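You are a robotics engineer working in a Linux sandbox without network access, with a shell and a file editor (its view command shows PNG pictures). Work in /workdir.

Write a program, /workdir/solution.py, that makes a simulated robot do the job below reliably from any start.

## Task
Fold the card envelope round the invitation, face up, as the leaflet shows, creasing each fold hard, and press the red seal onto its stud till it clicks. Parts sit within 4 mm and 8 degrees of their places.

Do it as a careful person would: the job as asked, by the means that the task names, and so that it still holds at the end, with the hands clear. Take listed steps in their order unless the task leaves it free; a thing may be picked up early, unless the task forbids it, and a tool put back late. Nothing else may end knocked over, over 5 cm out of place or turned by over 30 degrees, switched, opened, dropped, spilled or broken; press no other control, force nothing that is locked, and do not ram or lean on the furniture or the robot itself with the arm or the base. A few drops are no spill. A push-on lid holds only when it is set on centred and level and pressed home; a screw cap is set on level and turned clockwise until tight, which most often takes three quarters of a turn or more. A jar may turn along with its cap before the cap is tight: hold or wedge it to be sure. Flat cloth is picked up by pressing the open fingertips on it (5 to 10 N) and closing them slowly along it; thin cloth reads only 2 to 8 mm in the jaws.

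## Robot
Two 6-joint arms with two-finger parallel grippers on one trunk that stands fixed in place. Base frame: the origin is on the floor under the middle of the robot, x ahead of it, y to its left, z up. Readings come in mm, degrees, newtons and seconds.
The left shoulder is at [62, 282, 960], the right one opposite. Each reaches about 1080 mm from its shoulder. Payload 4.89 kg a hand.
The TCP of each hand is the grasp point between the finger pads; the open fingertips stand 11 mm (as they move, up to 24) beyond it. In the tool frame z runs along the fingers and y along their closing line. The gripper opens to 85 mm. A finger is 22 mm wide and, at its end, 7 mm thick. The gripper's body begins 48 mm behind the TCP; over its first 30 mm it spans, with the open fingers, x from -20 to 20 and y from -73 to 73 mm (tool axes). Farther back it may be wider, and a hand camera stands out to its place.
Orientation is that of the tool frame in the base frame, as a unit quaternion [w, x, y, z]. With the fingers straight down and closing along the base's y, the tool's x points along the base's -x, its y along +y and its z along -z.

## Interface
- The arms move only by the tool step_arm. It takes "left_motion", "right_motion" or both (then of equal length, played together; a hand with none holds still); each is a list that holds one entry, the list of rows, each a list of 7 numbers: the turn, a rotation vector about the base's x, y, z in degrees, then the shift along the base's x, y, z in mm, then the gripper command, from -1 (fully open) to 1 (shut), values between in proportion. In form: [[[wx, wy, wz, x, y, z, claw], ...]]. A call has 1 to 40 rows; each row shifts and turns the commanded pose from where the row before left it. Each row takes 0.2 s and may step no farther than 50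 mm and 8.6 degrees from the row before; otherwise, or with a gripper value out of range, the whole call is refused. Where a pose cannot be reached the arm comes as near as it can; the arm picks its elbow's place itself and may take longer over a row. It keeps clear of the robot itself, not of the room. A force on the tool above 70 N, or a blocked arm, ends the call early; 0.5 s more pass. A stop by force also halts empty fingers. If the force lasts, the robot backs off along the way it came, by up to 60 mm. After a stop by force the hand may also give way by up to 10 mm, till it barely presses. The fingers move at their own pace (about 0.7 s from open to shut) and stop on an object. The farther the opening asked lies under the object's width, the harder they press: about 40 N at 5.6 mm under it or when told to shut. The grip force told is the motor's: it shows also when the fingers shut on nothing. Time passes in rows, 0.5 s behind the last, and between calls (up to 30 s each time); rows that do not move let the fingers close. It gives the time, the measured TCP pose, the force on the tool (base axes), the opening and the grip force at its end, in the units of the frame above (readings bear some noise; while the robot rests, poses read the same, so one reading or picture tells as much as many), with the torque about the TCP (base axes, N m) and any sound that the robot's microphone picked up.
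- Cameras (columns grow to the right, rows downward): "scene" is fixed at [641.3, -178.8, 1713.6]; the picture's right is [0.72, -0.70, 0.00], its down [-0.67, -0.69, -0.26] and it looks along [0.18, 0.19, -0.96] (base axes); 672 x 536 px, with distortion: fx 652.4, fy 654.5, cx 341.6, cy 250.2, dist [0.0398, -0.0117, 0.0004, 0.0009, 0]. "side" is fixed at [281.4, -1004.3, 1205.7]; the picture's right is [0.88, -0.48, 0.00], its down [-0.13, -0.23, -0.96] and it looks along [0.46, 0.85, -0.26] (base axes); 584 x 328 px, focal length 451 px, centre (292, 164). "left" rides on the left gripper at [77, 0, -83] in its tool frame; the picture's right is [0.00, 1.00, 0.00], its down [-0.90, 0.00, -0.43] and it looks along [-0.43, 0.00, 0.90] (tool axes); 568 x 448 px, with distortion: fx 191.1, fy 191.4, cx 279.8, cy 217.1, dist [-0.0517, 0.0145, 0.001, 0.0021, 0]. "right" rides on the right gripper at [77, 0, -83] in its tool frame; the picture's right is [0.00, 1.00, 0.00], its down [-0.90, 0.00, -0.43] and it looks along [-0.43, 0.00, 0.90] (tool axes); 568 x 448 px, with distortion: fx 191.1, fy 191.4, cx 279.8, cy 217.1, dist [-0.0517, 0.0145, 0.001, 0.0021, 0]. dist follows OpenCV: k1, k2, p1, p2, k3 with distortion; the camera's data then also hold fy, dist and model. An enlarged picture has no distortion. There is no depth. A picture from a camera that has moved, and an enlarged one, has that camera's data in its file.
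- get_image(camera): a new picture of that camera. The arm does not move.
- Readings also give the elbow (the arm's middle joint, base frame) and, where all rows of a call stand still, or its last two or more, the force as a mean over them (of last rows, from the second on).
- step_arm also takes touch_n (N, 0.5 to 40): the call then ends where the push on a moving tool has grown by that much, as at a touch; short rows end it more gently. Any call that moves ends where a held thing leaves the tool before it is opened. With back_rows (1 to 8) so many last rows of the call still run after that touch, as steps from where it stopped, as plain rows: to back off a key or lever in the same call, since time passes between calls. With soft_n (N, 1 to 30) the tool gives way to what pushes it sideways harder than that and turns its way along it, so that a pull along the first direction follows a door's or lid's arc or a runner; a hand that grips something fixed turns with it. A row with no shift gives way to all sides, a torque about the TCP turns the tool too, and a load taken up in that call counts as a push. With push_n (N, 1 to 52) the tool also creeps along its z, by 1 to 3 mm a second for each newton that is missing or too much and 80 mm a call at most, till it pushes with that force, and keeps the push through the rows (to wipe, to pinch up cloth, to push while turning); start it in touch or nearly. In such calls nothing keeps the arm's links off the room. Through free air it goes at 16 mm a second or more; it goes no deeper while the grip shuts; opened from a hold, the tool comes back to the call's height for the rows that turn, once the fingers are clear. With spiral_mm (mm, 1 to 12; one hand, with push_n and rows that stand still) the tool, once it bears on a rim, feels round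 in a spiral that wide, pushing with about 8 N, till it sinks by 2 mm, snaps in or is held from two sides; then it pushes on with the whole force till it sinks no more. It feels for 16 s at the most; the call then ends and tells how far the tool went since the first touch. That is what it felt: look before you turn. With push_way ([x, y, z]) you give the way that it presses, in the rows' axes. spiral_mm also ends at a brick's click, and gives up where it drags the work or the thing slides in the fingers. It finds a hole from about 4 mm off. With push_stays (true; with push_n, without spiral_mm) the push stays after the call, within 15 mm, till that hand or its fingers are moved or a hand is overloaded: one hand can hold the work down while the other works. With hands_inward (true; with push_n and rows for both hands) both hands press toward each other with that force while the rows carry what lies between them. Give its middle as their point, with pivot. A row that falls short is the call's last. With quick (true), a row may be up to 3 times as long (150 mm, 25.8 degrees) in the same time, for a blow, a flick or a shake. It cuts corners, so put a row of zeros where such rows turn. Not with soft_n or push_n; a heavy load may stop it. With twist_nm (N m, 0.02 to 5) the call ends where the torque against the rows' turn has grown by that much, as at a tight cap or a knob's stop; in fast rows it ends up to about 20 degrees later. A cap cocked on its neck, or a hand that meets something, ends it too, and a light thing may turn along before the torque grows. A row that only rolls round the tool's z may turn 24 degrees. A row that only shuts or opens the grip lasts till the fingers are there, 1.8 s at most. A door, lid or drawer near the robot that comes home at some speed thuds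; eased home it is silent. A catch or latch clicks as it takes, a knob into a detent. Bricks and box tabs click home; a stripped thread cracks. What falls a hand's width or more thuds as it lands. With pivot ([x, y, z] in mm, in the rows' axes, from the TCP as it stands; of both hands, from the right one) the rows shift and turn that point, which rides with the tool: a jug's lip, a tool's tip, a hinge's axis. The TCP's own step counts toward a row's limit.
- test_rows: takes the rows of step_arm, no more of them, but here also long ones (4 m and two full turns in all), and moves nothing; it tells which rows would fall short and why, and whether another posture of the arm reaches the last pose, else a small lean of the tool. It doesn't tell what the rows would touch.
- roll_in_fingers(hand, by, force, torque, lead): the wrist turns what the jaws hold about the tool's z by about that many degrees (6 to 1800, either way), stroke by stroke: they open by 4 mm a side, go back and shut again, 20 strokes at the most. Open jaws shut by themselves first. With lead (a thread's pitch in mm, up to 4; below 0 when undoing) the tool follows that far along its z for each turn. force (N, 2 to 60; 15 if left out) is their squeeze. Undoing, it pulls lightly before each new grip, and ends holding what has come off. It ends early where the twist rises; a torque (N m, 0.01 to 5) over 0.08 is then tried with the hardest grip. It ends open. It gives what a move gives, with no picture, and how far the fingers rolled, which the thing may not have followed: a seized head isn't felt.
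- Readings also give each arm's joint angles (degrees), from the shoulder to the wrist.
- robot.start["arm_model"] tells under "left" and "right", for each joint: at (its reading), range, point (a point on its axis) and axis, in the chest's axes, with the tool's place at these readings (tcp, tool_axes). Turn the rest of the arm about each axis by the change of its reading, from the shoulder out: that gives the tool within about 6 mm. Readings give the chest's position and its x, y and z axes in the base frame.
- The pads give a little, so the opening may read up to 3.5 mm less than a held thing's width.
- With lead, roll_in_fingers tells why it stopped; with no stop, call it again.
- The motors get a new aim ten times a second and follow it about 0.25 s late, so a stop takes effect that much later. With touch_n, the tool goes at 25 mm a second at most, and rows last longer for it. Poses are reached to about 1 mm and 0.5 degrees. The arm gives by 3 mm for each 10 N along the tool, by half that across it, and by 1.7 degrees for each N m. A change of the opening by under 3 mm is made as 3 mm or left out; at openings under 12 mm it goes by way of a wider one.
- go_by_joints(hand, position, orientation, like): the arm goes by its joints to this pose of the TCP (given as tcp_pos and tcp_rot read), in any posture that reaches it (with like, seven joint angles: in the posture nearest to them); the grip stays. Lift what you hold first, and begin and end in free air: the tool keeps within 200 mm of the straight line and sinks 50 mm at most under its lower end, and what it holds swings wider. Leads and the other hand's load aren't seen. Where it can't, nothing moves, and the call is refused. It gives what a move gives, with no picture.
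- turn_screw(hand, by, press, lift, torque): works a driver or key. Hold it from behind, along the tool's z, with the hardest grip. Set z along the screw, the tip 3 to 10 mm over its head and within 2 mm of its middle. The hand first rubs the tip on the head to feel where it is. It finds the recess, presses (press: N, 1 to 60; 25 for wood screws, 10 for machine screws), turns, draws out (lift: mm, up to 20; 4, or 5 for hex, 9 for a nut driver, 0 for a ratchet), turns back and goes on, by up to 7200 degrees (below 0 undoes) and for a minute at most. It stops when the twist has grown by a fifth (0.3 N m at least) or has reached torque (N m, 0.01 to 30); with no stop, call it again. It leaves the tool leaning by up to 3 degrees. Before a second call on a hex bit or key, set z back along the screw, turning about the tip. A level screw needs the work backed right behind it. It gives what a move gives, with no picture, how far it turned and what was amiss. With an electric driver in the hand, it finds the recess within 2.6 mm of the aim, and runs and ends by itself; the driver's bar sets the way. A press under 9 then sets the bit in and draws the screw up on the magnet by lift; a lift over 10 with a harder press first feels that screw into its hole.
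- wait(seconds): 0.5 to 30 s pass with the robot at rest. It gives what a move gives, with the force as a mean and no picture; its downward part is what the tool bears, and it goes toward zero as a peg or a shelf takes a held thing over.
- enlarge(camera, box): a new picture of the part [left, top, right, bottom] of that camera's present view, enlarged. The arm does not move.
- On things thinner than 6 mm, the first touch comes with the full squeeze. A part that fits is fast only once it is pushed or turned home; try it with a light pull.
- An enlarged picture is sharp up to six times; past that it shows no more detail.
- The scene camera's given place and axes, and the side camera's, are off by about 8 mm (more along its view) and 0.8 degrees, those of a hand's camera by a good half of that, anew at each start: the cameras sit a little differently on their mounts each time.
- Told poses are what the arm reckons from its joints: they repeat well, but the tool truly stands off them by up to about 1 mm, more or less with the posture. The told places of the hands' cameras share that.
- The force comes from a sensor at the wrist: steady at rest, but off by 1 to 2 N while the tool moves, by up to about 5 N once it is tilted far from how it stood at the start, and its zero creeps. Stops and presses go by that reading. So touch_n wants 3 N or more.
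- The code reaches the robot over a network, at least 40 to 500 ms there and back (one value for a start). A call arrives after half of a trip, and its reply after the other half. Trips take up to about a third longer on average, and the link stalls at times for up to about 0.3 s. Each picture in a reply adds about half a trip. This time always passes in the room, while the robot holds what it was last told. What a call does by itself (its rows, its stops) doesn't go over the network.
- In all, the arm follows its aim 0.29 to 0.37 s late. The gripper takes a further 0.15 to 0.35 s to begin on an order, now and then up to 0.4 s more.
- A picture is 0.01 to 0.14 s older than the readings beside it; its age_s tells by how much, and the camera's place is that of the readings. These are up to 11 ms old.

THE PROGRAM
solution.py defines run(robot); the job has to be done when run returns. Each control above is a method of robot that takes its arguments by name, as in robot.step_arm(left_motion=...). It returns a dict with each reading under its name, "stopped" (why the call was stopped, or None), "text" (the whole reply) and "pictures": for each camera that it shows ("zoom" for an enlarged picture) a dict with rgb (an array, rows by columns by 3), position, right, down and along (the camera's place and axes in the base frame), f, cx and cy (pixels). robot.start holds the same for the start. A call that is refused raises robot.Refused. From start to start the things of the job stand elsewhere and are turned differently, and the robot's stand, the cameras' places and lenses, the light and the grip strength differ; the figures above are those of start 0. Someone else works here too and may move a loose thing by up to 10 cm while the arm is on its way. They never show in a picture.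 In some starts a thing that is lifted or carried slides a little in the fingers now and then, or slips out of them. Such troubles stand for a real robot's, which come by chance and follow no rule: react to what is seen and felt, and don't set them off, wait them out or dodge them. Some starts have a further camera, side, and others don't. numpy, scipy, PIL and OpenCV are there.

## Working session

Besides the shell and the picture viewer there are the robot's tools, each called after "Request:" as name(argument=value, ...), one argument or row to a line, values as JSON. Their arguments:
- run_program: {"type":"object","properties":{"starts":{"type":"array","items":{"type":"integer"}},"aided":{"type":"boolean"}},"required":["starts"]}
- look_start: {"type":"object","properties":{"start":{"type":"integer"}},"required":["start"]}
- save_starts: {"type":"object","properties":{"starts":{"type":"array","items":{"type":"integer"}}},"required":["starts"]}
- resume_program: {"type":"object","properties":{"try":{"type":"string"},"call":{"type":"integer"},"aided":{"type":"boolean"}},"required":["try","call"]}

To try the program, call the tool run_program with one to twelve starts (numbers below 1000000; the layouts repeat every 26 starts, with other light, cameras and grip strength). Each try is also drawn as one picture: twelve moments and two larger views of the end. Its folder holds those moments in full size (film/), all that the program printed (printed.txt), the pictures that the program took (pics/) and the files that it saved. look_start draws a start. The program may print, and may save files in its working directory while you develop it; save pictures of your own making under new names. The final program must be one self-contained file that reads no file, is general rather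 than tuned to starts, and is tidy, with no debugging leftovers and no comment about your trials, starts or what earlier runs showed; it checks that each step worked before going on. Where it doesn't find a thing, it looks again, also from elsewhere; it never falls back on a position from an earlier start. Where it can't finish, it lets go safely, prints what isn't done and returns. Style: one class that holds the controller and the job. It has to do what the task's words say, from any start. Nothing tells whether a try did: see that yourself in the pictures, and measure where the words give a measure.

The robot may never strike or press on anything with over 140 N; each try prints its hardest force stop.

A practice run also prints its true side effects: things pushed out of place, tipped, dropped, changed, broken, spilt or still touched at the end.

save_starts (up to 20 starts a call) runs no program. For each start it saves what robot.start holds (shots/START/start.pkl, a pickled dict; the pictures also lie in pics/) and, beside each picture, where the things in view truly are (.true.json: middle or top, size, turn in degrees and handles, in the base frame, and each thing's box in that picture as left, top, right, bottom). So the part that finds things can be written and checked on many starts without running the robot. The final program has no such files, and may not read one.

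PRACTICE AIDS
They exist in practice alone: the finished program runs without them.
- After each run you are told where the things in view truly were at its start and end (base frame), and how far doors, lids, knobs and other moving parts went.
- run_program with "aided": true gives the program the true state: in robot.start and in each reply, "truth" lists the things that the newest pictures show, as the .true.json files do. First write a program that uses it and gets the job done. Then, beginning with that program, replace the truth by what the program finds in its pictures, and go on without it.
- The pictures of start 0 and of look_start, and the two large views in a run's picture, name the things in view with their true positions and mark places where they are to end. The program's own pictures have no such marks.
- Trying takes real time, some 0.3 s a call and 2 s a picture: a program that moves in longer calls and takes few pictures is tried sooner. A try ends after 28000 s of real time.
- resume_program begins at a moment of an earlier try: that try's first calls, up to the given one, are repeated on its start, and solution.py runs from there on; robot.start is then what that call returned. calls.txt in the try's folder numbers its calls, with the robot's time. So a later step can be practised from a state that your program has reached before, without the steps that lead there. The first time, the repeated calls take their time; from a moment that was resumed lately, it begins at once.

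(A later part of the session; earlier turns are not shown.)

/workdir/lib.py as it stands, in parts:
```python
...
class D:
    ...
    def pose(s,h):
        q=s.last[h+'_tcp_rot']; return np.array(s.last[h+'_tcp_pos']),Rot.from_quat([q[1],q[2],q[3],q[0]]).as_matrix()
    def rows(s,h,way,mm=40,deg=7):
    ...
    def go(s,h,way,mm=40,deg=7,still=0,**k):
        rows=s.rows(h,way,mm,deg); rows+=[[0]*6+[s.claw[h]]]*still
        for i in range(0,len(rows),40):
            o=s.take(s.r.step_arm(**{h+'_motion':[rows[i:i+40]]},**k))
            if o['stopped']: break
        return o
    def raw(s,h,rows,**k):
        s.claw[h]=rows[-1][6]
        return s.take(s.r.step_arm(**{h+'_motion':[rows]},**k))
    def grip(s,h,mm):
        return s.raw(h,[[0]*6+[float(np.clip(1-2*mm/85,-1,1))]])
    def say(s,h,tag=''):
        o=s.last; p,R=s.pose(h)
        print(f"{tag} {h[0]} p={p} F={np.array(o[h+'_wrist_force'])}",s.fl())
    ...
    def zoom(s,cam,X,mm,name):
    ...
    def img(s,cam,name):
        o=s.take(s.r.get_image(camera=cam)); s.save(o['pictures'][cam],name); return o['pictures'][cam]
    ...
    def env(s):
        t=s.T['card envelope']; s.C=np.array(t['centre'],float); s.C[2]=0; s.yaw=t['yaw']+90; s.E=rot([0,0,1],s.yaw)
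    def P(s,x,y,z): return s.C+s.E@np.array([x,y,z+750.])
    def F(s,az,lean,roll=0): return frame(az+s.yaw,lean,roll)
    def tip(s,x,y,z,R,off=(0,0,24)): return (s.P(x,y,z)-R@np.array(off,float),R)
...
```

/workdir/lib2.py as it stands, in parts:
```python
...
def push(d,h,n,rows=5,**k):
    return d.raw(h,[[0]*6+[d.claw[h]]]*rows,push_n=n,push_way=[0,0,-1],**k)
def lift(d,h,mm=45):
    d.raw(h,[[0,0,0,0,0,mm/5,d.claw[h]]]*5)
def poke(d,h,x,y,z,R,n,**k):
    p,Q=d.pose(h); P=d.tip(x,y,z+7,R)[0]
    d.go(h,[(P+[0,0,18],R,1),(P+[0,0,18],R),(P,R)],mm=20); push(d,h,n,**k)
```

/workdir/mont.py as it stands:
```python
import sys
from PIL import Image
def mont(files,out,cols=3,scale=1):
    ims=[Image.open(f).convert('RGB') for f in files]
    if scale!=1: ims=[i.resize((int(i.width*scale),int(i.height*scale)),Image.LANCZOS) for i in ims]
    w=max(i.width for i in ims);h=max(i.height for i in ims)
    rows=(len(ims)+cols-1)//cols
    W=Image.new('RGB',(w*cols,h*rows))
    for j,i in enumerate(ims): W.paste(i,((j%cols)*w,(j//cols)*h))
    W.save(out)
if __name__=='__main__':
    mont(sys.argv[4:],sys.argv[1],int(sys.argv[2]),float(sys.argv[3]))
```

View /workdir/view/a.png

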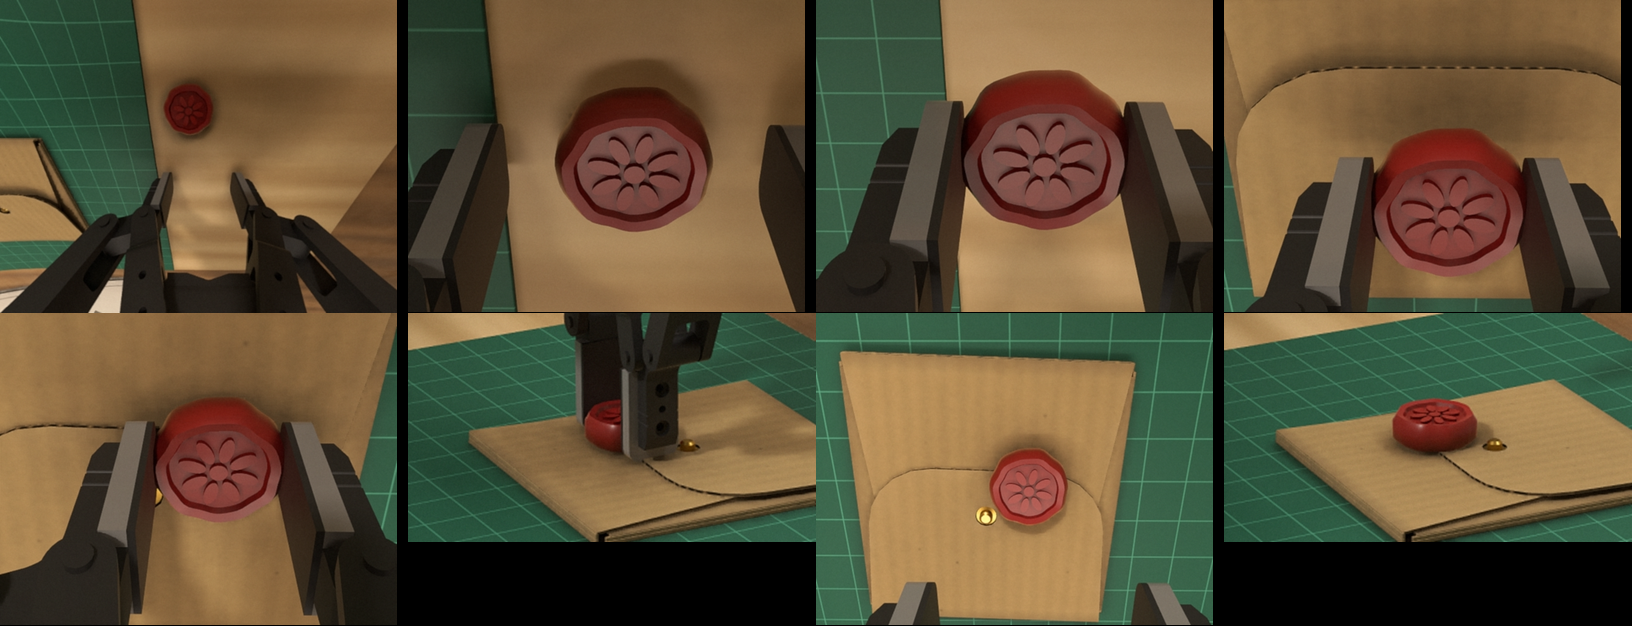

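```bash
cd /workdir; cat > e9.py <<'E'
def run(robot):
    d=D(robot); d.img('left','a'); d.env(); h='left'
    for i in range(13):
        d.raw(h,[[0,0,0,0,0,-1,1]]*2,touch_n=5); d.say(h,f'{d.last["time_s"]:.1f} seal {d.T["red seal"]["centre"]}')
        if d.last['stopped']: break
    for n in (8,15,25,35,45):
        o=push(d,h,n); d.say(h,f'push{n} seal {d.T["red seal"]["centre"]}'); print([k for k in o if 'sound' in k])
    push(d,h,2); d.say(h,'unload')
    d.grip(h,50); lift(d,h,90); d.zoom(h,d.P(0,0,5),90,'done'); d.zoom('side',d.P(0,0,5),80,'side'); d.say(h); print(d.T['red seal'])
E
cat lib.py lib2.py e9.py > solution.py
```

```text
(no output)
```

Request:
resume_program(
  try="015_start0",
  call=159,
  aided=true,
)

```text
start 0: the program ran to its end; ended at 312 s after 25 calls; force stops 0; side effects: none; picture: runs/016_start0/film.png
truly, at the start (base frame, mm): card envelope middle [805.0, 27.0, 751.0], turned -89.0 degrees; thick invitation middle [812.0, -218.0, 789.0], turned -89.0 degrees; red seal middle [782.0, 216.0, 753.0], turned -20.0 degrees; card envelope left flap middle [804.0, 109.0, 759.0], turned to 19.9 degrees (shut 180.0, open 0.0); card envelope long flap middle [700.0, 25.0, 761.0], turned to 13.6 degrees (shut 180.0, open 0.0); envelope board middle [787.0, 26.0, 764.0], turned -89.0 degrees; card envelope right flap middle [807.0, -56.0, 759.0], turned to 19.9 degrees (shut 180.0, open 0.0); card envelope top flap middle [906.0, 28.0, 761.0], turned to 14.6 degrees (shut 180.0, open 0.0)
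truly, at the end (base frame, mm): card envelope middle [810.0, 25.0, 751.0], turned -90.0 degrees; red seal middle [815.0, 25.0, 764.0], turned -14.0 degrees; card envelope top flap middle [835.0, 25.0, 758.0], turned to 179.7 degrees (shut 180.0, open 0.0); card envelope long flap middle [790.0, 25.0, 756.0], turned to 180.1 degrees (shut 180.0, open 0.0); card envelope right flap middle [810.0, -9.0, 754.0], turned to 179.7 degrees (shut 180.0, open 0.0); card envelope left flap middle [810.0, 60.0, 754.0], turned to 179.7 degrees (shut 180.0, open 0.0); envelope board middle [788.0, 26.0, 764.0], turned -89.0 degrees; envelope leaflet middle [1134.0, -64.0, 873.0], turned -79.0 degrees
truly, parts that move: card envelope left flap turns from 180 (shut) to 0 (open) degrees: 19.9 at the start, 19.9 to 179.7 on the way, 179.7 at the end; card envelope long flap turns from 180 (shut) to 0 (open) degrees: 13.6 at the start, 13.6 to 180.1 on the way, 180.1 at the end; card envelope right flap turns from 180 (shut) to 0 (open) degrees: 19.9 at the start, 19.9 to 179.7 on the way, 179.7 at the end; card envelope top flap turns from 180 (shut) to 0 (open) degrees: 14.6 at the start, 14.6 to 180.1 on the way, 179.7 at the end
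279.2 seal [815.0, 25.0, 784.0] l p=[814.3  25.6 802.8] F=[-0.8  0.3  0.4] 178 178 178 175 env=[810.0, 26.0] -89.0
280.6 seal [815.0, 25.0, 782.0] l p=[814.3  25.5 800.6] F=[-0.7  0.1  0.2] 178 178 178 175 env=[810.0, 26.0] -89.0
281.9 seal [815.0, 25.0, 780.0] l p=[814.4  25.5 798.7] F=[-0.4  0.1  0. ] 178 178 178 175 env=[810.0, 26.0] -89.0
283.2 seal [815.0, 25.0, 777.0] l p=[814.6  25.4 796.5] F=[-0.9  0.3  0.1] 178 178 178 175 env=[810.0, 26.0] -89.0
284.5 seal [815.0, 25.0, 776.0] l p=[814.6  25.6 794.9] F=[-1.   0.3  0.4] 178 178 178 175 env=[810.0, 26.0] -89.0
285.8 seal [815.0, 25.0, 774.0] l p=[814.3  25.5 792.8] F=[-0.8  0.2 -0.3] 178 178 178 175 env=[810.0, 26.0] -89.0
287.1 seal [815.0, 25.0, 772.0] l p=[814.4  25.2 791. ] F=[-0.5  0.  -0.5] 178 178 178 175 env=[810.0, 26.0] -89.0
288.4 seal [815.0, 25.0, 770.0] l p=[814.4  25.6 788.7] F=[-0.3  0.  -0.5] 178 178 178 175 env=[810.0, 26.0] -89.0
289.7 seal [815.0, 25.0, 768.0] l p=[814.5  25.2 786.7] F=[-0.7  0.2  0.3] 179 179 179 177 env=[811.0, 25.0] -90.0
291.1 seal [815.0, 25.0, 765.0] l p=[814.5  25.3 784.6] F=[-1.1  0.   0.4] 179 180 179 178 env=[811.0, 25.0] -90.0
292.4 seal [815.0, 25.0, 765.0] l p=[814.8  25.4 784.1] F=[-1.1  0.   2.9] 180 180 180 179 env=[811.0, 25.0] -90.0
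293.7 seal [816.0, 25.0, 765.0] l p=[815.1  25.2 784. ] F=[-1.2  0.4  5.7] 180 180 180 179 env=[811.0, 25.0] -90.0
295.0 seal [816.0, 25.0, 765.0] l p=[815.1  25.5 783.8] F=[-0.8 -0.2  9.1] 180 180 180 179 env=[811.0, 25.0] -90.0
push8 seal [816.0, 25.0, 765.0] l p=[815.5  25.1 783.8] F=[-1.2  0.2  7.6] 180 180 180 179 env=[811.0, 25.0] -90.0
[]
push15 seal [816.0, 25.0, 764.0] l p=[815.7  25.2 783.5] F=[-1.6 -0.3 14.2] 180 180 180 179 env=[811.0, 25.0] -90.0
[]
   >> heard: snap
push25 seal [817.0, 25.0, 763.0] l p=[815.8  24.7 782.6] F=[-3.6  0.7 24.8] 180 180 180 180 env=[812.0, 25.0] -90.0
[]
push35 seal [817.0, 24.0, 763.0] l p=[816.3  24.4 782.3] F=[-3.1  1.4 33.4] 180 180 180 180 env=[812.0, 24.0] -90.0
[]
push45 seal [818.0, 24.0, 763.0] l p=[817.3  24.4 779.9] F=[-3.5  0.8 41.1] 180 180 180 180 env=[813.0, 24.0] -90.0
[]
unload l p=[814.7  25.6 780.4] F=[ 0.9 -0.2  3.4] 180 180 180 180 env=[810.0, 25.0] -90.0
 l p=[814.4  25.5 869.3] F=[-1.2  0.1  0. ] 180 180 180 180 env=[810.0, 25.0] -90.0
{'name': 'red seal', 'centre': [815.0, 25.0, 764.0], 'size': [33.0, 33.0, 11.0], 'yaw': -14.0, 'tilt': 0, 'foot_top_z': [758.0, 769.0]}
```

```bash
cd /workdir; cat > e9.py <<'E'
def run(robot):
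    d=D(robot); d.img('left','a'); d.env(); h='left'
    p,R=d.pose(h); rel=R.T@(np.array(d.T['red seal']['centre'])-p)
    V=d.F(-90,0,0)
    d.go(h,[(p+[0,60,30],R),(p+[0,80,30],V)])
    RR=d.F(75,55,-90)
    print(robot.test_rows(right_motion=[d.rows('right',[d.tip(48,-46,60,RR)],2000,200)])['text'][:300])
    RR=d.F(75,55,90)
    d.go('right',[d.tip(48,-46,60,RR)]); poke(d,'right',48,-46,8,RR,12,push_stays=True); d.say('right','hold')
    d.img('right','r'); d.env()
    G=d.P(5,0,0)-(V@rel)*[1,1,0]
    d.go(h,[(G+[0,30,45],V)],still=2); d.zoom(h,d.P(5,15,15),50,'beside'); d.say(h,'beside')
    d.go(h,[(G+[0,0,45],V)],still=2); d.zoom('scene',d.P(5,0,60),160,'sc'); d.zoom('side',d.P(5,0,90),220,'sd'); d.zoom('right',d.P(5,0,12),50,'rz'); d.say(h,'above')
    for dx,dy in ((0,0),(1,0),(2,0),(3,0),(4,0),(-1,0),(-2,0),(-3,0),(0,1.5),(0,2.5),(0,-1.5),(0,-2.5)):
        d.go(h,[(G+[dx,dy,42],V)],still=3); p0=d.pose(h)[0]
        push(d,h,7,rows=8); print(dx,dy,p0[:2]-G[:2],end=' '); d.say(h,str(d.T['red seal']['centre'])+str(d.T['red seal']['tilt']))
        lift(d,h,14)
    d.go(h,[(G+[3,2,42],V)],still=3)
    o=d.raw(h,[[0]*6+[1]]*5,push_n=30,spiral_mm=5); d.say(h,'spiral'+str(d.T['red seal'])); print(o.keys())
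E
cat lib.py lib2.py e9.py > solution.py
```

```text
(no output)
```

Request:
resume_program(
  try="015_start0",
  call=159,
  aided=true,
)

```text
start 0: the program ran to its end; ended at 384 s after 53 calls; force stops 0; side effects: env seal is still touched; env top is still touched; picture: runs/017_start0/film.png
truly, at the start (base frame, mm): card envelope middle [805.0, 27.0, 751.0], turned -89.0 degrees; thick invitation middle [812.0, -218.0, 789.0], turned -89.0 degrees; red seal middle [782.0, 216.0, 753.0], turned -20.0 degrees; card envelope left flap middle [804.0, 109.0, 759.0], turned to 19.9 degrees (shut 180.0, open 0.0); card envelope long flap middle [700.0, 25.0, 761.0], turned to 13.6 degrees (shut 180.0, open 0.0); envelope board middle [787.0, 26.0, 764.0], turned -89.0 degrees; card envelope right flap middle [807.0, -56.0, 759.0], turned to 19.9 degrees (shut 180.0, open 0.0); card envelope top flap middle [906.0, 28.0, 761.0], turned to 14.6 degrees (shut 180.0, open 0.0)
truly, at the end (base frame, mm): card envelope middle [811.0, 27.0, 751.0], turned -90.0 degrees; red seal middle [804.0, 42.0, 763.0], turned -14.0 degrees; card envelope top flap middle [836.0, 26.0, 757.0], turned to 180.1 degrees (shut 180.0, open 0.0); card envelope long flap middle [791.0, 27.0, 756.0], turned to 179.8 degrees (shut 180.0, open 0.0); card envelope left flap middle [811.0, 61.0, 754.0], turned to 179.4 degrees (shut 180.0, open 0.0); card envelope right flap middle [810.0, -8.0, 754.0], turned to 179.4 degrees (shut 180.0, open 0.0); envelope board middle [788.0, 26.0, 764.0], turned -89.0 degrees; envelope leaflet middle [1134.0, -64.0, 873.0], turned -79.0 degrees
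truly, parts that move: card envelope left flap turns from 180 (shut) to 0 (open) degrees: 19.9 at the start, 19.9 to 179.7 on the way, 179.4 at the end; card envelope long flap turns from 180 (shut) to 0 (open) degrees: 13.6 at the start, 13.6 to 180.1 on the way, 179.8 at the end; card envelope right flap turns from 180 (shut) to 0 (open) degrees: 19.9 at the start, 19.9 to 179.7 on the way, 179.4 at the end; card envelope top flap turns from 180 (shut) to 0 (open) degrees: 14.6 at the start, 14.6 to 180.1 on the way, 180.1 at the end
every row is in reach
hold r p=[854.  -39.  776.6] F=[-1.3 -1.  11.6] 180 180 180 180 env=[810.0, 26.0] -89.0
beside l p=[815.8  56.2 794.8] F=[-0.1  0.4  0. ] 180 180 180 180 env=[810.0, 26.0] -89.0
above l p=[815.7  26.7 794.8] F=[-0.7  0.7  0.4] 180 180 180 180 env=[810.0, 27.0] -89.0
0 0 [0.2 0.8] [813.0, 37.0, 766.0]13 l p=[816.1  26.1 790.1] F=[-1.3 -1.8  8. ] 180 180 180 180 env=[810.0, 27.0] -89.0
1 0 [0.8 0.2] [814.0, 38.0, 766.0]12 l p=[816.7  26.1 790.4] F=[-2.2 -2.   6.8] 180 180 180 180 env=[811.0, 27.0] -90.0
2 0 [ 2.  -0.4] [814.0, 37.0, 766.0]13 l p=[817.9  25.5 790.4] F=[-2.4 -1.5  6.5] 180 180 180 180 env=[811.0, 27.0] -90.0
3 0 [3.4 0.3] [815.0, 38.0, 766.0]13 l p=[819.1  25.9 790.2] F=[-2.8 -0.8  7. ] 180 180 180 180 env=[811.0, 27.0] -90.0
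4 0 [3.7 0.4] [815.0, 38.0, 766.0]13 l p=[819.6  26.6 790.3] F=[-2.7 -1.1  6.7] 180 180 180 180 env=[811.0, 27.0] -90.0
-1 0 [-1.4  0.2] [819.0, 39.0, 769.0]21 l p=[815.7  26.8 789.8] F=[ 0.2 -0.2  6.6] 179 180 179 180 env=[811.0, 27.0] -90.0
-2 0 [-1.9  0.2] [814.0, 39.0, 765.0]6 l p=[813.6  26.5 779.6] F=[-1.6  1.6  7.3] 180 180 180 180 env=[811.0, 27.0] -90.0
-3 0 [-3.  -0.5] [817.0, 39.0, 770.0]30 l p=[815.1  26.  788.2] F=[ 2.5 -1.   6.3] 179 180 179 180 env=[810.0, 27.0] -90.0
0 1.5 [-0.   1.6] [812.0, 39.0, 766.0]11 l p=[816.1  27.7 790.4] F=[-2.  -0.9  7.6] 180 180 180 180 env=[811.0, 27.0] -90.0
0 2.5 [0.1 2.6] [812.0, 39.0, 766.0]10 l p=[816.   28.6 790.4] F=[-2.  -1.3  7.4] 180 180 180 180 env=[811.0, 27.0] -90.0
0 -1.5 [ 0.3 -1.9] [812.0, 39.0, 766.0]12 l p=[816.2  24.4 790. ] F=[-1.5 -0.9  6.3] 180 180 180 180 env=[811.0, 27.0] -90.0
0 -2.5 [ 0.5 -2.5] [813.0, 39.0, 766.0]11 l p=[816.5  23.7 789.9] F=[-2.2 -0.8  7.3] 180 180 180 180 env=[811.0, 27.0] -91.0
spiral{'name': 'red seal', 'centre': [804.0, 42.0, 763.0], 'size': [33.0, 33.0, 11.0], 'yaw': -14.0, 'tilt': 0, 'foot_top_z': [758.0, 768.0]} l p=[819.3  28.4 791.3] F=[-0.8 -0.5  4.9] 179 180 179 180 env=[811.0, 27.0] -90.0
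dict_keys(['stopped', 'text', 'time_s', 'left_tcp_pos', 'left_tcp_rot', 'left_wrist_force', 'left_mean force', 'left_wrist_torque', 'left_opening', 'left_finger_force', 'left_joint angles', 'left_elbow', 'right_tcp_pos', 'right_tcp_rot', 'right_wrist_force', 'right_mean force', 'right_still pressing with', 'right_wrist_torque', 'right_opening', 'right_finger_force', 'right_joint angles', 'right_elbow', "left joints allow a turn about the tool's z of", 'chest position', 'chest axes', 'truth', 'pictures'])
```

```bash
cd /workdir/runs/017_start0; python3 /workdir/mont.py /workdir/view/a.png 3 0.7 z0[2-7]*.png
```

```text
(no output)
```

View /workdir/view/a.png

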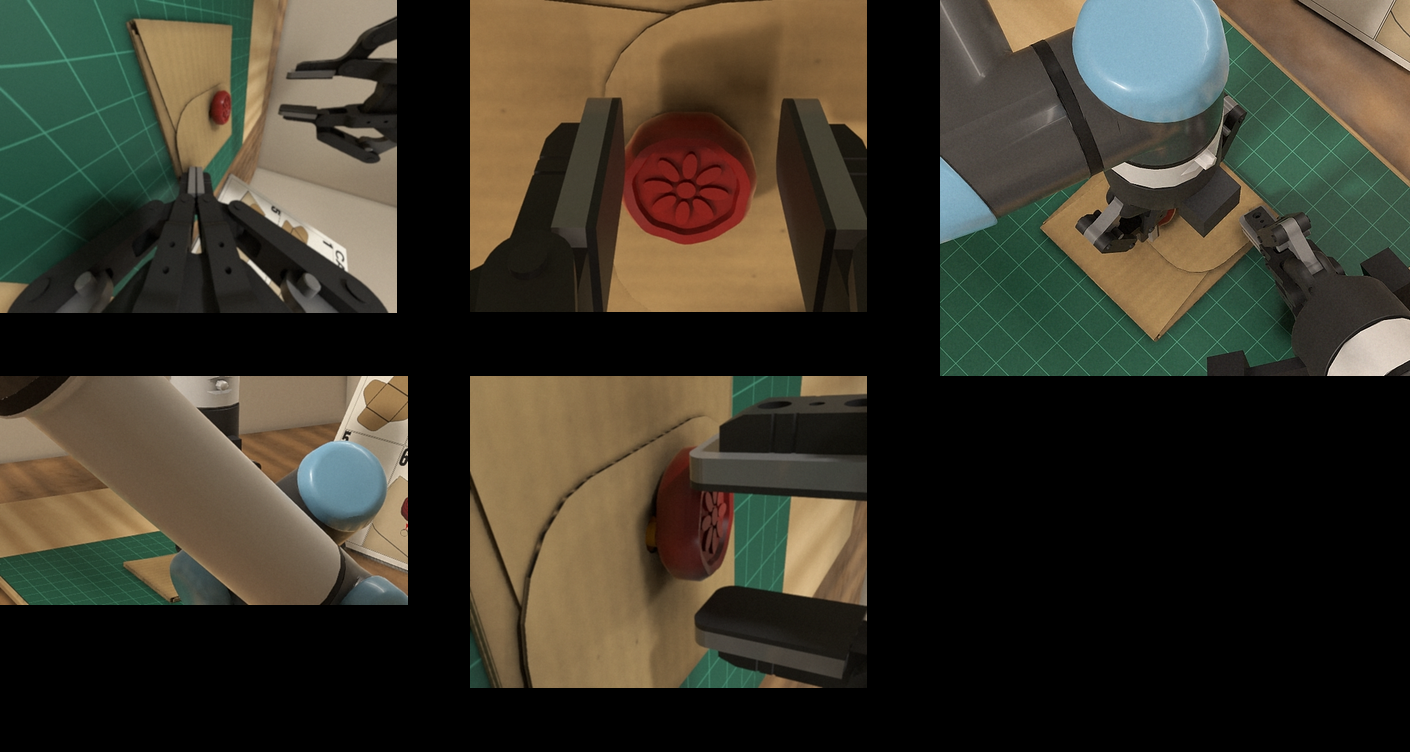

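```bash
cd /workdir && ls -la && ls runs && cat lib.py lib2.py
```

```text
total 104
drwxr-xr-x  7 agent agent 4096 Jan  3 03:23 .
drwxr-xr-x 22 root  root  4096 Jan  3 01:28 ..
-rw-r--r--  1 agent agent 1466 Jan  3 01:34 e1.py
-rw-r--r--  1 agent agent  579 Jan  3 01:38 e2.py
-rw-r--r--  1 agent agent 1616 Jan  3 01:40 e3.py
-rw-r--r--  1 agent agent 1019 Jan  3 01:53 e4.py
-rw-r--r--  1 agent agent 1005 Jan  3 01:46 e5.py
-rw-r--r--  1 agent agent  520 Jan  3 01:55 e6.py
-rw-r--r--  1 agent agent 1789 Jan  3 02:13 e7.py
-rw-r--r--  1 agent agent 1185 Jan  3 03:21 e8.py
-rw-r--r--  1 agent agent 1247 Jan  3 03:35 e9.py
-rw-r--r--  1 agent agent 2115 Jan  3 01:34 kin.py
-rw-r--r--  1 agent agent 5736 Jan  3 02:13 lib.py
-rw-r--r--  1 agent agent 2083 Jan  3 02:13 lib2.py
-rw-r--r--  1 agent agent  536 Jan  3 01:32 mont.py
-rw-r--r--  1 agent agent 1799 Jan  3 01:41 outline.py
drwxr-xr-x  2 agent agent 4096 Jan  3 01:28 pics
drwxr-xr-x 17 agent agent 4096 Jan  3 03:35 runs
drwxr-xr-x 28 agent agent 4096 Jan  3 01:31 shots
-rw-r--r--  1 agent agent 9066 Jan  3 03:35 solution.py
drwxr-xr-x  3 agent agent 4096 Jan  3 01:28 start0
-rw-r--r--  1 agent agent 1061 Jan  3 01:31 tab.py
drwxr-xr-x  2 agent agent 4096 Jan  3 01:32 view
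003_start0
004_start0
005_start0
006_start0
007_start0
008_start0
009_start0
010_start0
011_start0
012_start0
013_start0
014_start0
015_start0
016_start0
017_start0
import numpy as np, json, pickle, time
from PIL import Image
from scipy.spatial.transform import Rotation as Rot
np.set_printoptions(precision=1,suppress=True,linewidth=200)
DOWN=np.array([[-1,0,0],[0,1,0],[0,0,-1.]])
def rot(ax,deg):
    ax=np.array(ax,float); return Rot.from_rotvec(ax/np.linalg.norm(ax)*np.radians(deg)).as_matrix()
def frame(az,lean,roll=0):
    return rot([0,0,1],az)@rot([0,1,0],-lean)@DOWN@rot([0,0,1],roll)
def proj(p,X):
    d=np.array(X,float)-p['position']; z=d@p['along']
    return np.array([p['cx']+p['f']*(d@p['right'])/z,p['cy']+p['f']*(d@p['down'])/z])
class D:
    def __init__(s,robot):
        s.r=robot; s.last=robot.start; s.T={}; s.pics={}
        s.claw={h:float(np.clip(1-2*robot.start[h+'_opening']/85,-1,1)) for h in('left','right')}
        s.take(robot.start); s.n=0
    def take(s,o):
        if 'left_tcp_pos' in o: s.last=o
        ex=[l for l in o['text'].split('\n') if not l.startswith(('time_s','left_','right_','chest','left joints','right joints')) and 'times; it has' not in l and l.strip() and l!='taken']
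        if ex: print('   >>',' | '.join(ex)[:330])
        for t in o.get('truth',[]) if isinstance(o.get('truth',[]),list) else o['truth'].get('things',[]): s.T[t['name']]=t
        s.pics.update(o.get('pictures',{}))
        return o
    def pose(s,h):
        q=s.last[h+'_tcp_rot']; return np.array(s.last[h+'_tcp_pos']),Rot.from_quat([q[1],q[2],q[3],q[0]]).as_matrix()
    def rows(s,h,way,mm=40,deg=7):
        p,R=s.pose(h); out=[]; c=s.claw[h]
        for w in way:
            P,Q=np.array(w[0],float),w[1]
            if len(w)>2: c=w[2]
            v=Rot.from_matrix(Q@R.T).as_rotvec(degrees=True); d=P-p
            n=max(1,int(np.ceil(max(np.linalg.norm(d)/mm,np.linalg.norm(v)/deg))))
            out+=[[*map(float,v/n),*map(float,d/n),float(c)]]*n; p,R=P,Q
        s.claw[h]=c
        return out
    def go(s,h,way,mm=40,deg=7,still=0,**k):
        rows=s.rows(h,way,mm,deg); rows+=[[0]*6+[s.claw[h]]]*still
        for i in range(0,len(rows),40):
            o=s.take(s.r.step_arm(**{h+'_motion':[rows[i:i+40]]},**k))
            if o['stopped']: break
        return o
    def raw(s,h,rows,**k):
        s.claw[h]=rows[-1][6]
        return s.take(s.r.step_arm(**{h+'_motion':[rows]},**k))
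    def grip(s,h,mm):
        return s.raw(h,[[0]*6+[float(np.clip(1-2*mm/85,-1,1))]])
    def say(s,h,tag=''):
        o=s.last; p,R=s.pose(h)
        print(f"{tag} {h[0]} p={p} F={np.array(o[h+'_wrist_force'])}",s.fl())
    def fl(s):
        return ' '.join(f"{t['now']:.0f}" for n,t in sorted(s.T.items()) if 'flap' in n)+' env=%s %s'%(s.T['card envelope']['centre'][:2],s.T['card envelope']['yaw']) if 'card envelope' in s.T else ''
    def zoom(s,cam,X,mm,name):
        if cam in('left','right'):
            p,R=s.pose(cam); c=dict(position=p+R@[77,0,-83],right=R@[0,1,0],down=R@[-.903,0,-.43],along=R@[-.43,0,.903],f=191,cx=280,cy=217)
        else:
            if cam not in s.pics: s.take(s.r.get_image(camera=cam))
            c=s.pics[cam]
        u,v=proj(c,X); r=mm*c['f']/((np.array(X)-c['position'])@c['along'])
        W,H=dict(scene=(672,536),side=(584,328)).get(cam,(568,448))
        b=[int(max(0,u-r)),int(max(0,v-r*H/W)),int(min(W,u+r)),int(min(H,v+r*H/W))]
        try: o=s.take(s.r.enlarge(camera=cam,box=b))
        except s.r.Refused as e: print('zoom refused',name,e); return
        s.save(o['pictures']['zoom'],name); return o['pictures']['zoom']
    def img(s,cam,name):
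        o=s.take(s.r.get_image(camera=cam)); s.save(o['pictures'][cam],name); return o['pictures'][cam]
    def save(s,p,name):
        s.n+=1; name=f'z{s.n:02d}_{name}'
        Image.fromarray(p['rgb']).save(name+'.png'); pickle.dump(({k:v for k,v in p.items() if k!='rgb'},{h:s.pose(h) for h in('left','right')},s.T),open(name+'.pk','wb'))
    def env(s):
        t=s.T['card envelope']; s.C=np.array(t['centre'],float); s.C[2]=0; s.yaw=t['yaw']+90; s.E=rot([0,0,1],s.yaw)
    def P(s,x,y,z): return s.C+s.E@np.array([x,y,z+750.])
    def F(s,az,lean,roll=0): return frame(az+s.yaw,lean,roll)
    def tip(s,x,y,z,R,off=(0,0,24)): return (s.P(x,y,z)-R@np.array(off,float),R)
cl=lambda mm:float(np.clip(1-2*mm/85,-1,1))
def tipoff(w): return float(np.interp(w,[0,20,40,60,85],[23,22.6,20.8,17.6,11]))
def inv(d):
    t=d.T['thick invitation']; e=d.T['card envelope']
    return 'inv rel %s yaw %s tilt %s ft %s'%(d.E.T@(np.array(t['centre'])-np.array(e['centre'])),t['yaw']-e['yaw'],t.get('tilt'),t['foot_top_z'])
FL=dict(left=(90,59,2.7,56,19.9),right=(-90,59,2.7,56,19.9),long=(180,63,3.3,93,13.6),top=(0,63,4,80,14.6))
def sd(a): return np.sin(np.radians(a))
def cd(a): return np.cos(np.radians(a))
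def fpt(d,name,u,s,z):
    az,hd=FL[name][:2]; p=rot([0,0,1],az)@[hd+u,s,z]; return d.P(*p)
def fold_way(d,name,R,lam,s=0,end=172,bite=8,r_end=None):
    az,hd,zh,L,a0=FL[name]
    t=np.array([-sd(lam),-cd(lam)]); n=np.array([-cd(lam),sd(lam)])
    pts=[]
    for th in np.arange(a0+5,end+1,(end-a0-5)/16):
        dd=np.array([cd(th),sd(th)]); m=np.array([-sd(th),cd(th)]); H=np.array([0,zh])-zh*m
        k=np.clip((th-60)/(end-60),0,1); sh=0 if r_end is None else k*(L-bite-9-r_end)
        if th<90-lam: T=H+L*dd+bite*t-7*n
        elif th<180-lam: T=H+(L-bite-sh)*dd-4.5*n
        else: T=H+(L-bite-9-sh)*dd+4.5*n
        T[1]=max(T[1],2+7*sd(lam)); pts.append(T)
    pts=[[pts[0][0]+16,45],[pts[0][0]+16,7],[pts[0][0]+3,7]]+pts
    return [(fpt(d,name,u,s,z)-23*R[:,2],R) for u,z in pts]
def peek(d,name='p'):
    d.zoom('side',d.P(0,0,30),150,name)
def press(d,h,P,R,n,rows=5,stay=False):
    c=d.claw[h]
    d.go(h,[(P-23*R[:,2]+[0,0,6],R)])
    k=dict(push_stays=True) if stay else {}
    return d.raw(h,[[0]*6+[c]]*rows,push_n=n,push_way=[0,0,-1],**k)
SHAPE=dict(side=([0,5,40,45,50,54,56],[59,57.3,40.5,37,32,24,15]),long=([0,70,80,85,90,93],[58.5,50,46,42.5,36,24]),top=([0,55,65,70,75,79,80],[58.5,54,50,47,41.5,31,22]))
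def finger(w):
    pts=[]
    for z in np.arange(0,-45,-1.):
        b=min(7,4-z*.75)
        ys=(-b,b) if w==0 else (0,b)
        pts+=[[x,y,z] for x in np.linspace(-11,11,12) for y in ys]
    return np.array(pts)
def plan(d,name,R,keys,w=0,step=8):
    az,hd,zh,L,a0=FL[name]; rr,hw=SHAPE.get(name,SHAPE['side'])
    M=d.E@rot([0,0,1],az); o,a,up=M.T; H=d.P(0,0,zh)+hd*o
    side=-np.sign(R[2,1]); F=(finger(w)*[1,side,1])@R.T
    off=R@[0,side*w/2,tipoff(w)+.7]
    keys=np.array(keys,float); out=[]
    for th in np.linspace(keys[0,0],keys[-1,0],int((keys[-1,0]-keys[0,0])/step)+1):
        r,s=np.interp(th,keys[:,0],keys[:,1]),np.interp(th,keys[:,0],keys[:,2])
        dd=cd(th)*o+sd(th)*up; m=-sd(th)*o+cd(th)*up
        pr,ps=r+F@dd,s+F@a
        ins=(pr<L)&(np.abs(ps)<np.interp(pr,rr,hw))
        T=H+r*dd+s*a-(zh+(F[ins]@m).max())*m
        low=(T+F)[:,2].min()-750
        T[2]+=max(0,1.5-low)
        out.append((T-off,R))
        if not out[1:]: print('   ',name,round(th),d.E.T@(T-d.P(0,0,0)),'low %.1f'%low)
    return out

def fold(d,h,name,R,keys,w,look=True):
    d.env()
    way=plan(d,name,R,keys,w); back=-R[:,2]*[1,1,0]; back/=np.linalg.norm(back)
    p0=way[0][0]
    d.go(h,[(p0+back*24+[0,0,50],R,cl(w))],still=1)
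    d.go(h,[(p0+back*24,R),(p0,R)],mm=8); d.say(h,'under')
    n=len(way)
    for part in (way[1:4],way[4:n//2],way[n//2:n*3//4],way[n*3//4:]):
        d.go(h,part,mm=12)
        if look: d.zoom('scene',d.P(0,0,30),190,name)
        d.say(h,name)
    d.grip(h,0); d.say(h,'closed')
    p,Q=d.pose(h); d.go(h,[(d.tip(0,0,12,R)[0]*[0,0,1]+p*[1,1,0],R)],mm=8)
def push(d,h,n,rows=5,**k):
    return d.raw(h,[[0]*6+[d.claw[h]]]*rows,push_n=n,push_way=[0,0,-1],**k)
def lift(d,h,mm=45):
    d.raw(h,[[0,0,0,0,0,mm/5,d.claw[h]]]*5)
def poke(d,h,x,y,z,R,n,**k):
    p,Q=d.pose(h); P=d.tip(x,y,z+7,R)[0]
    d.go(h,[(P+[0,0,18],R,1),(P+[0,0,18],R),(P,R)],mm=20); push(d,h,n,**k)
```

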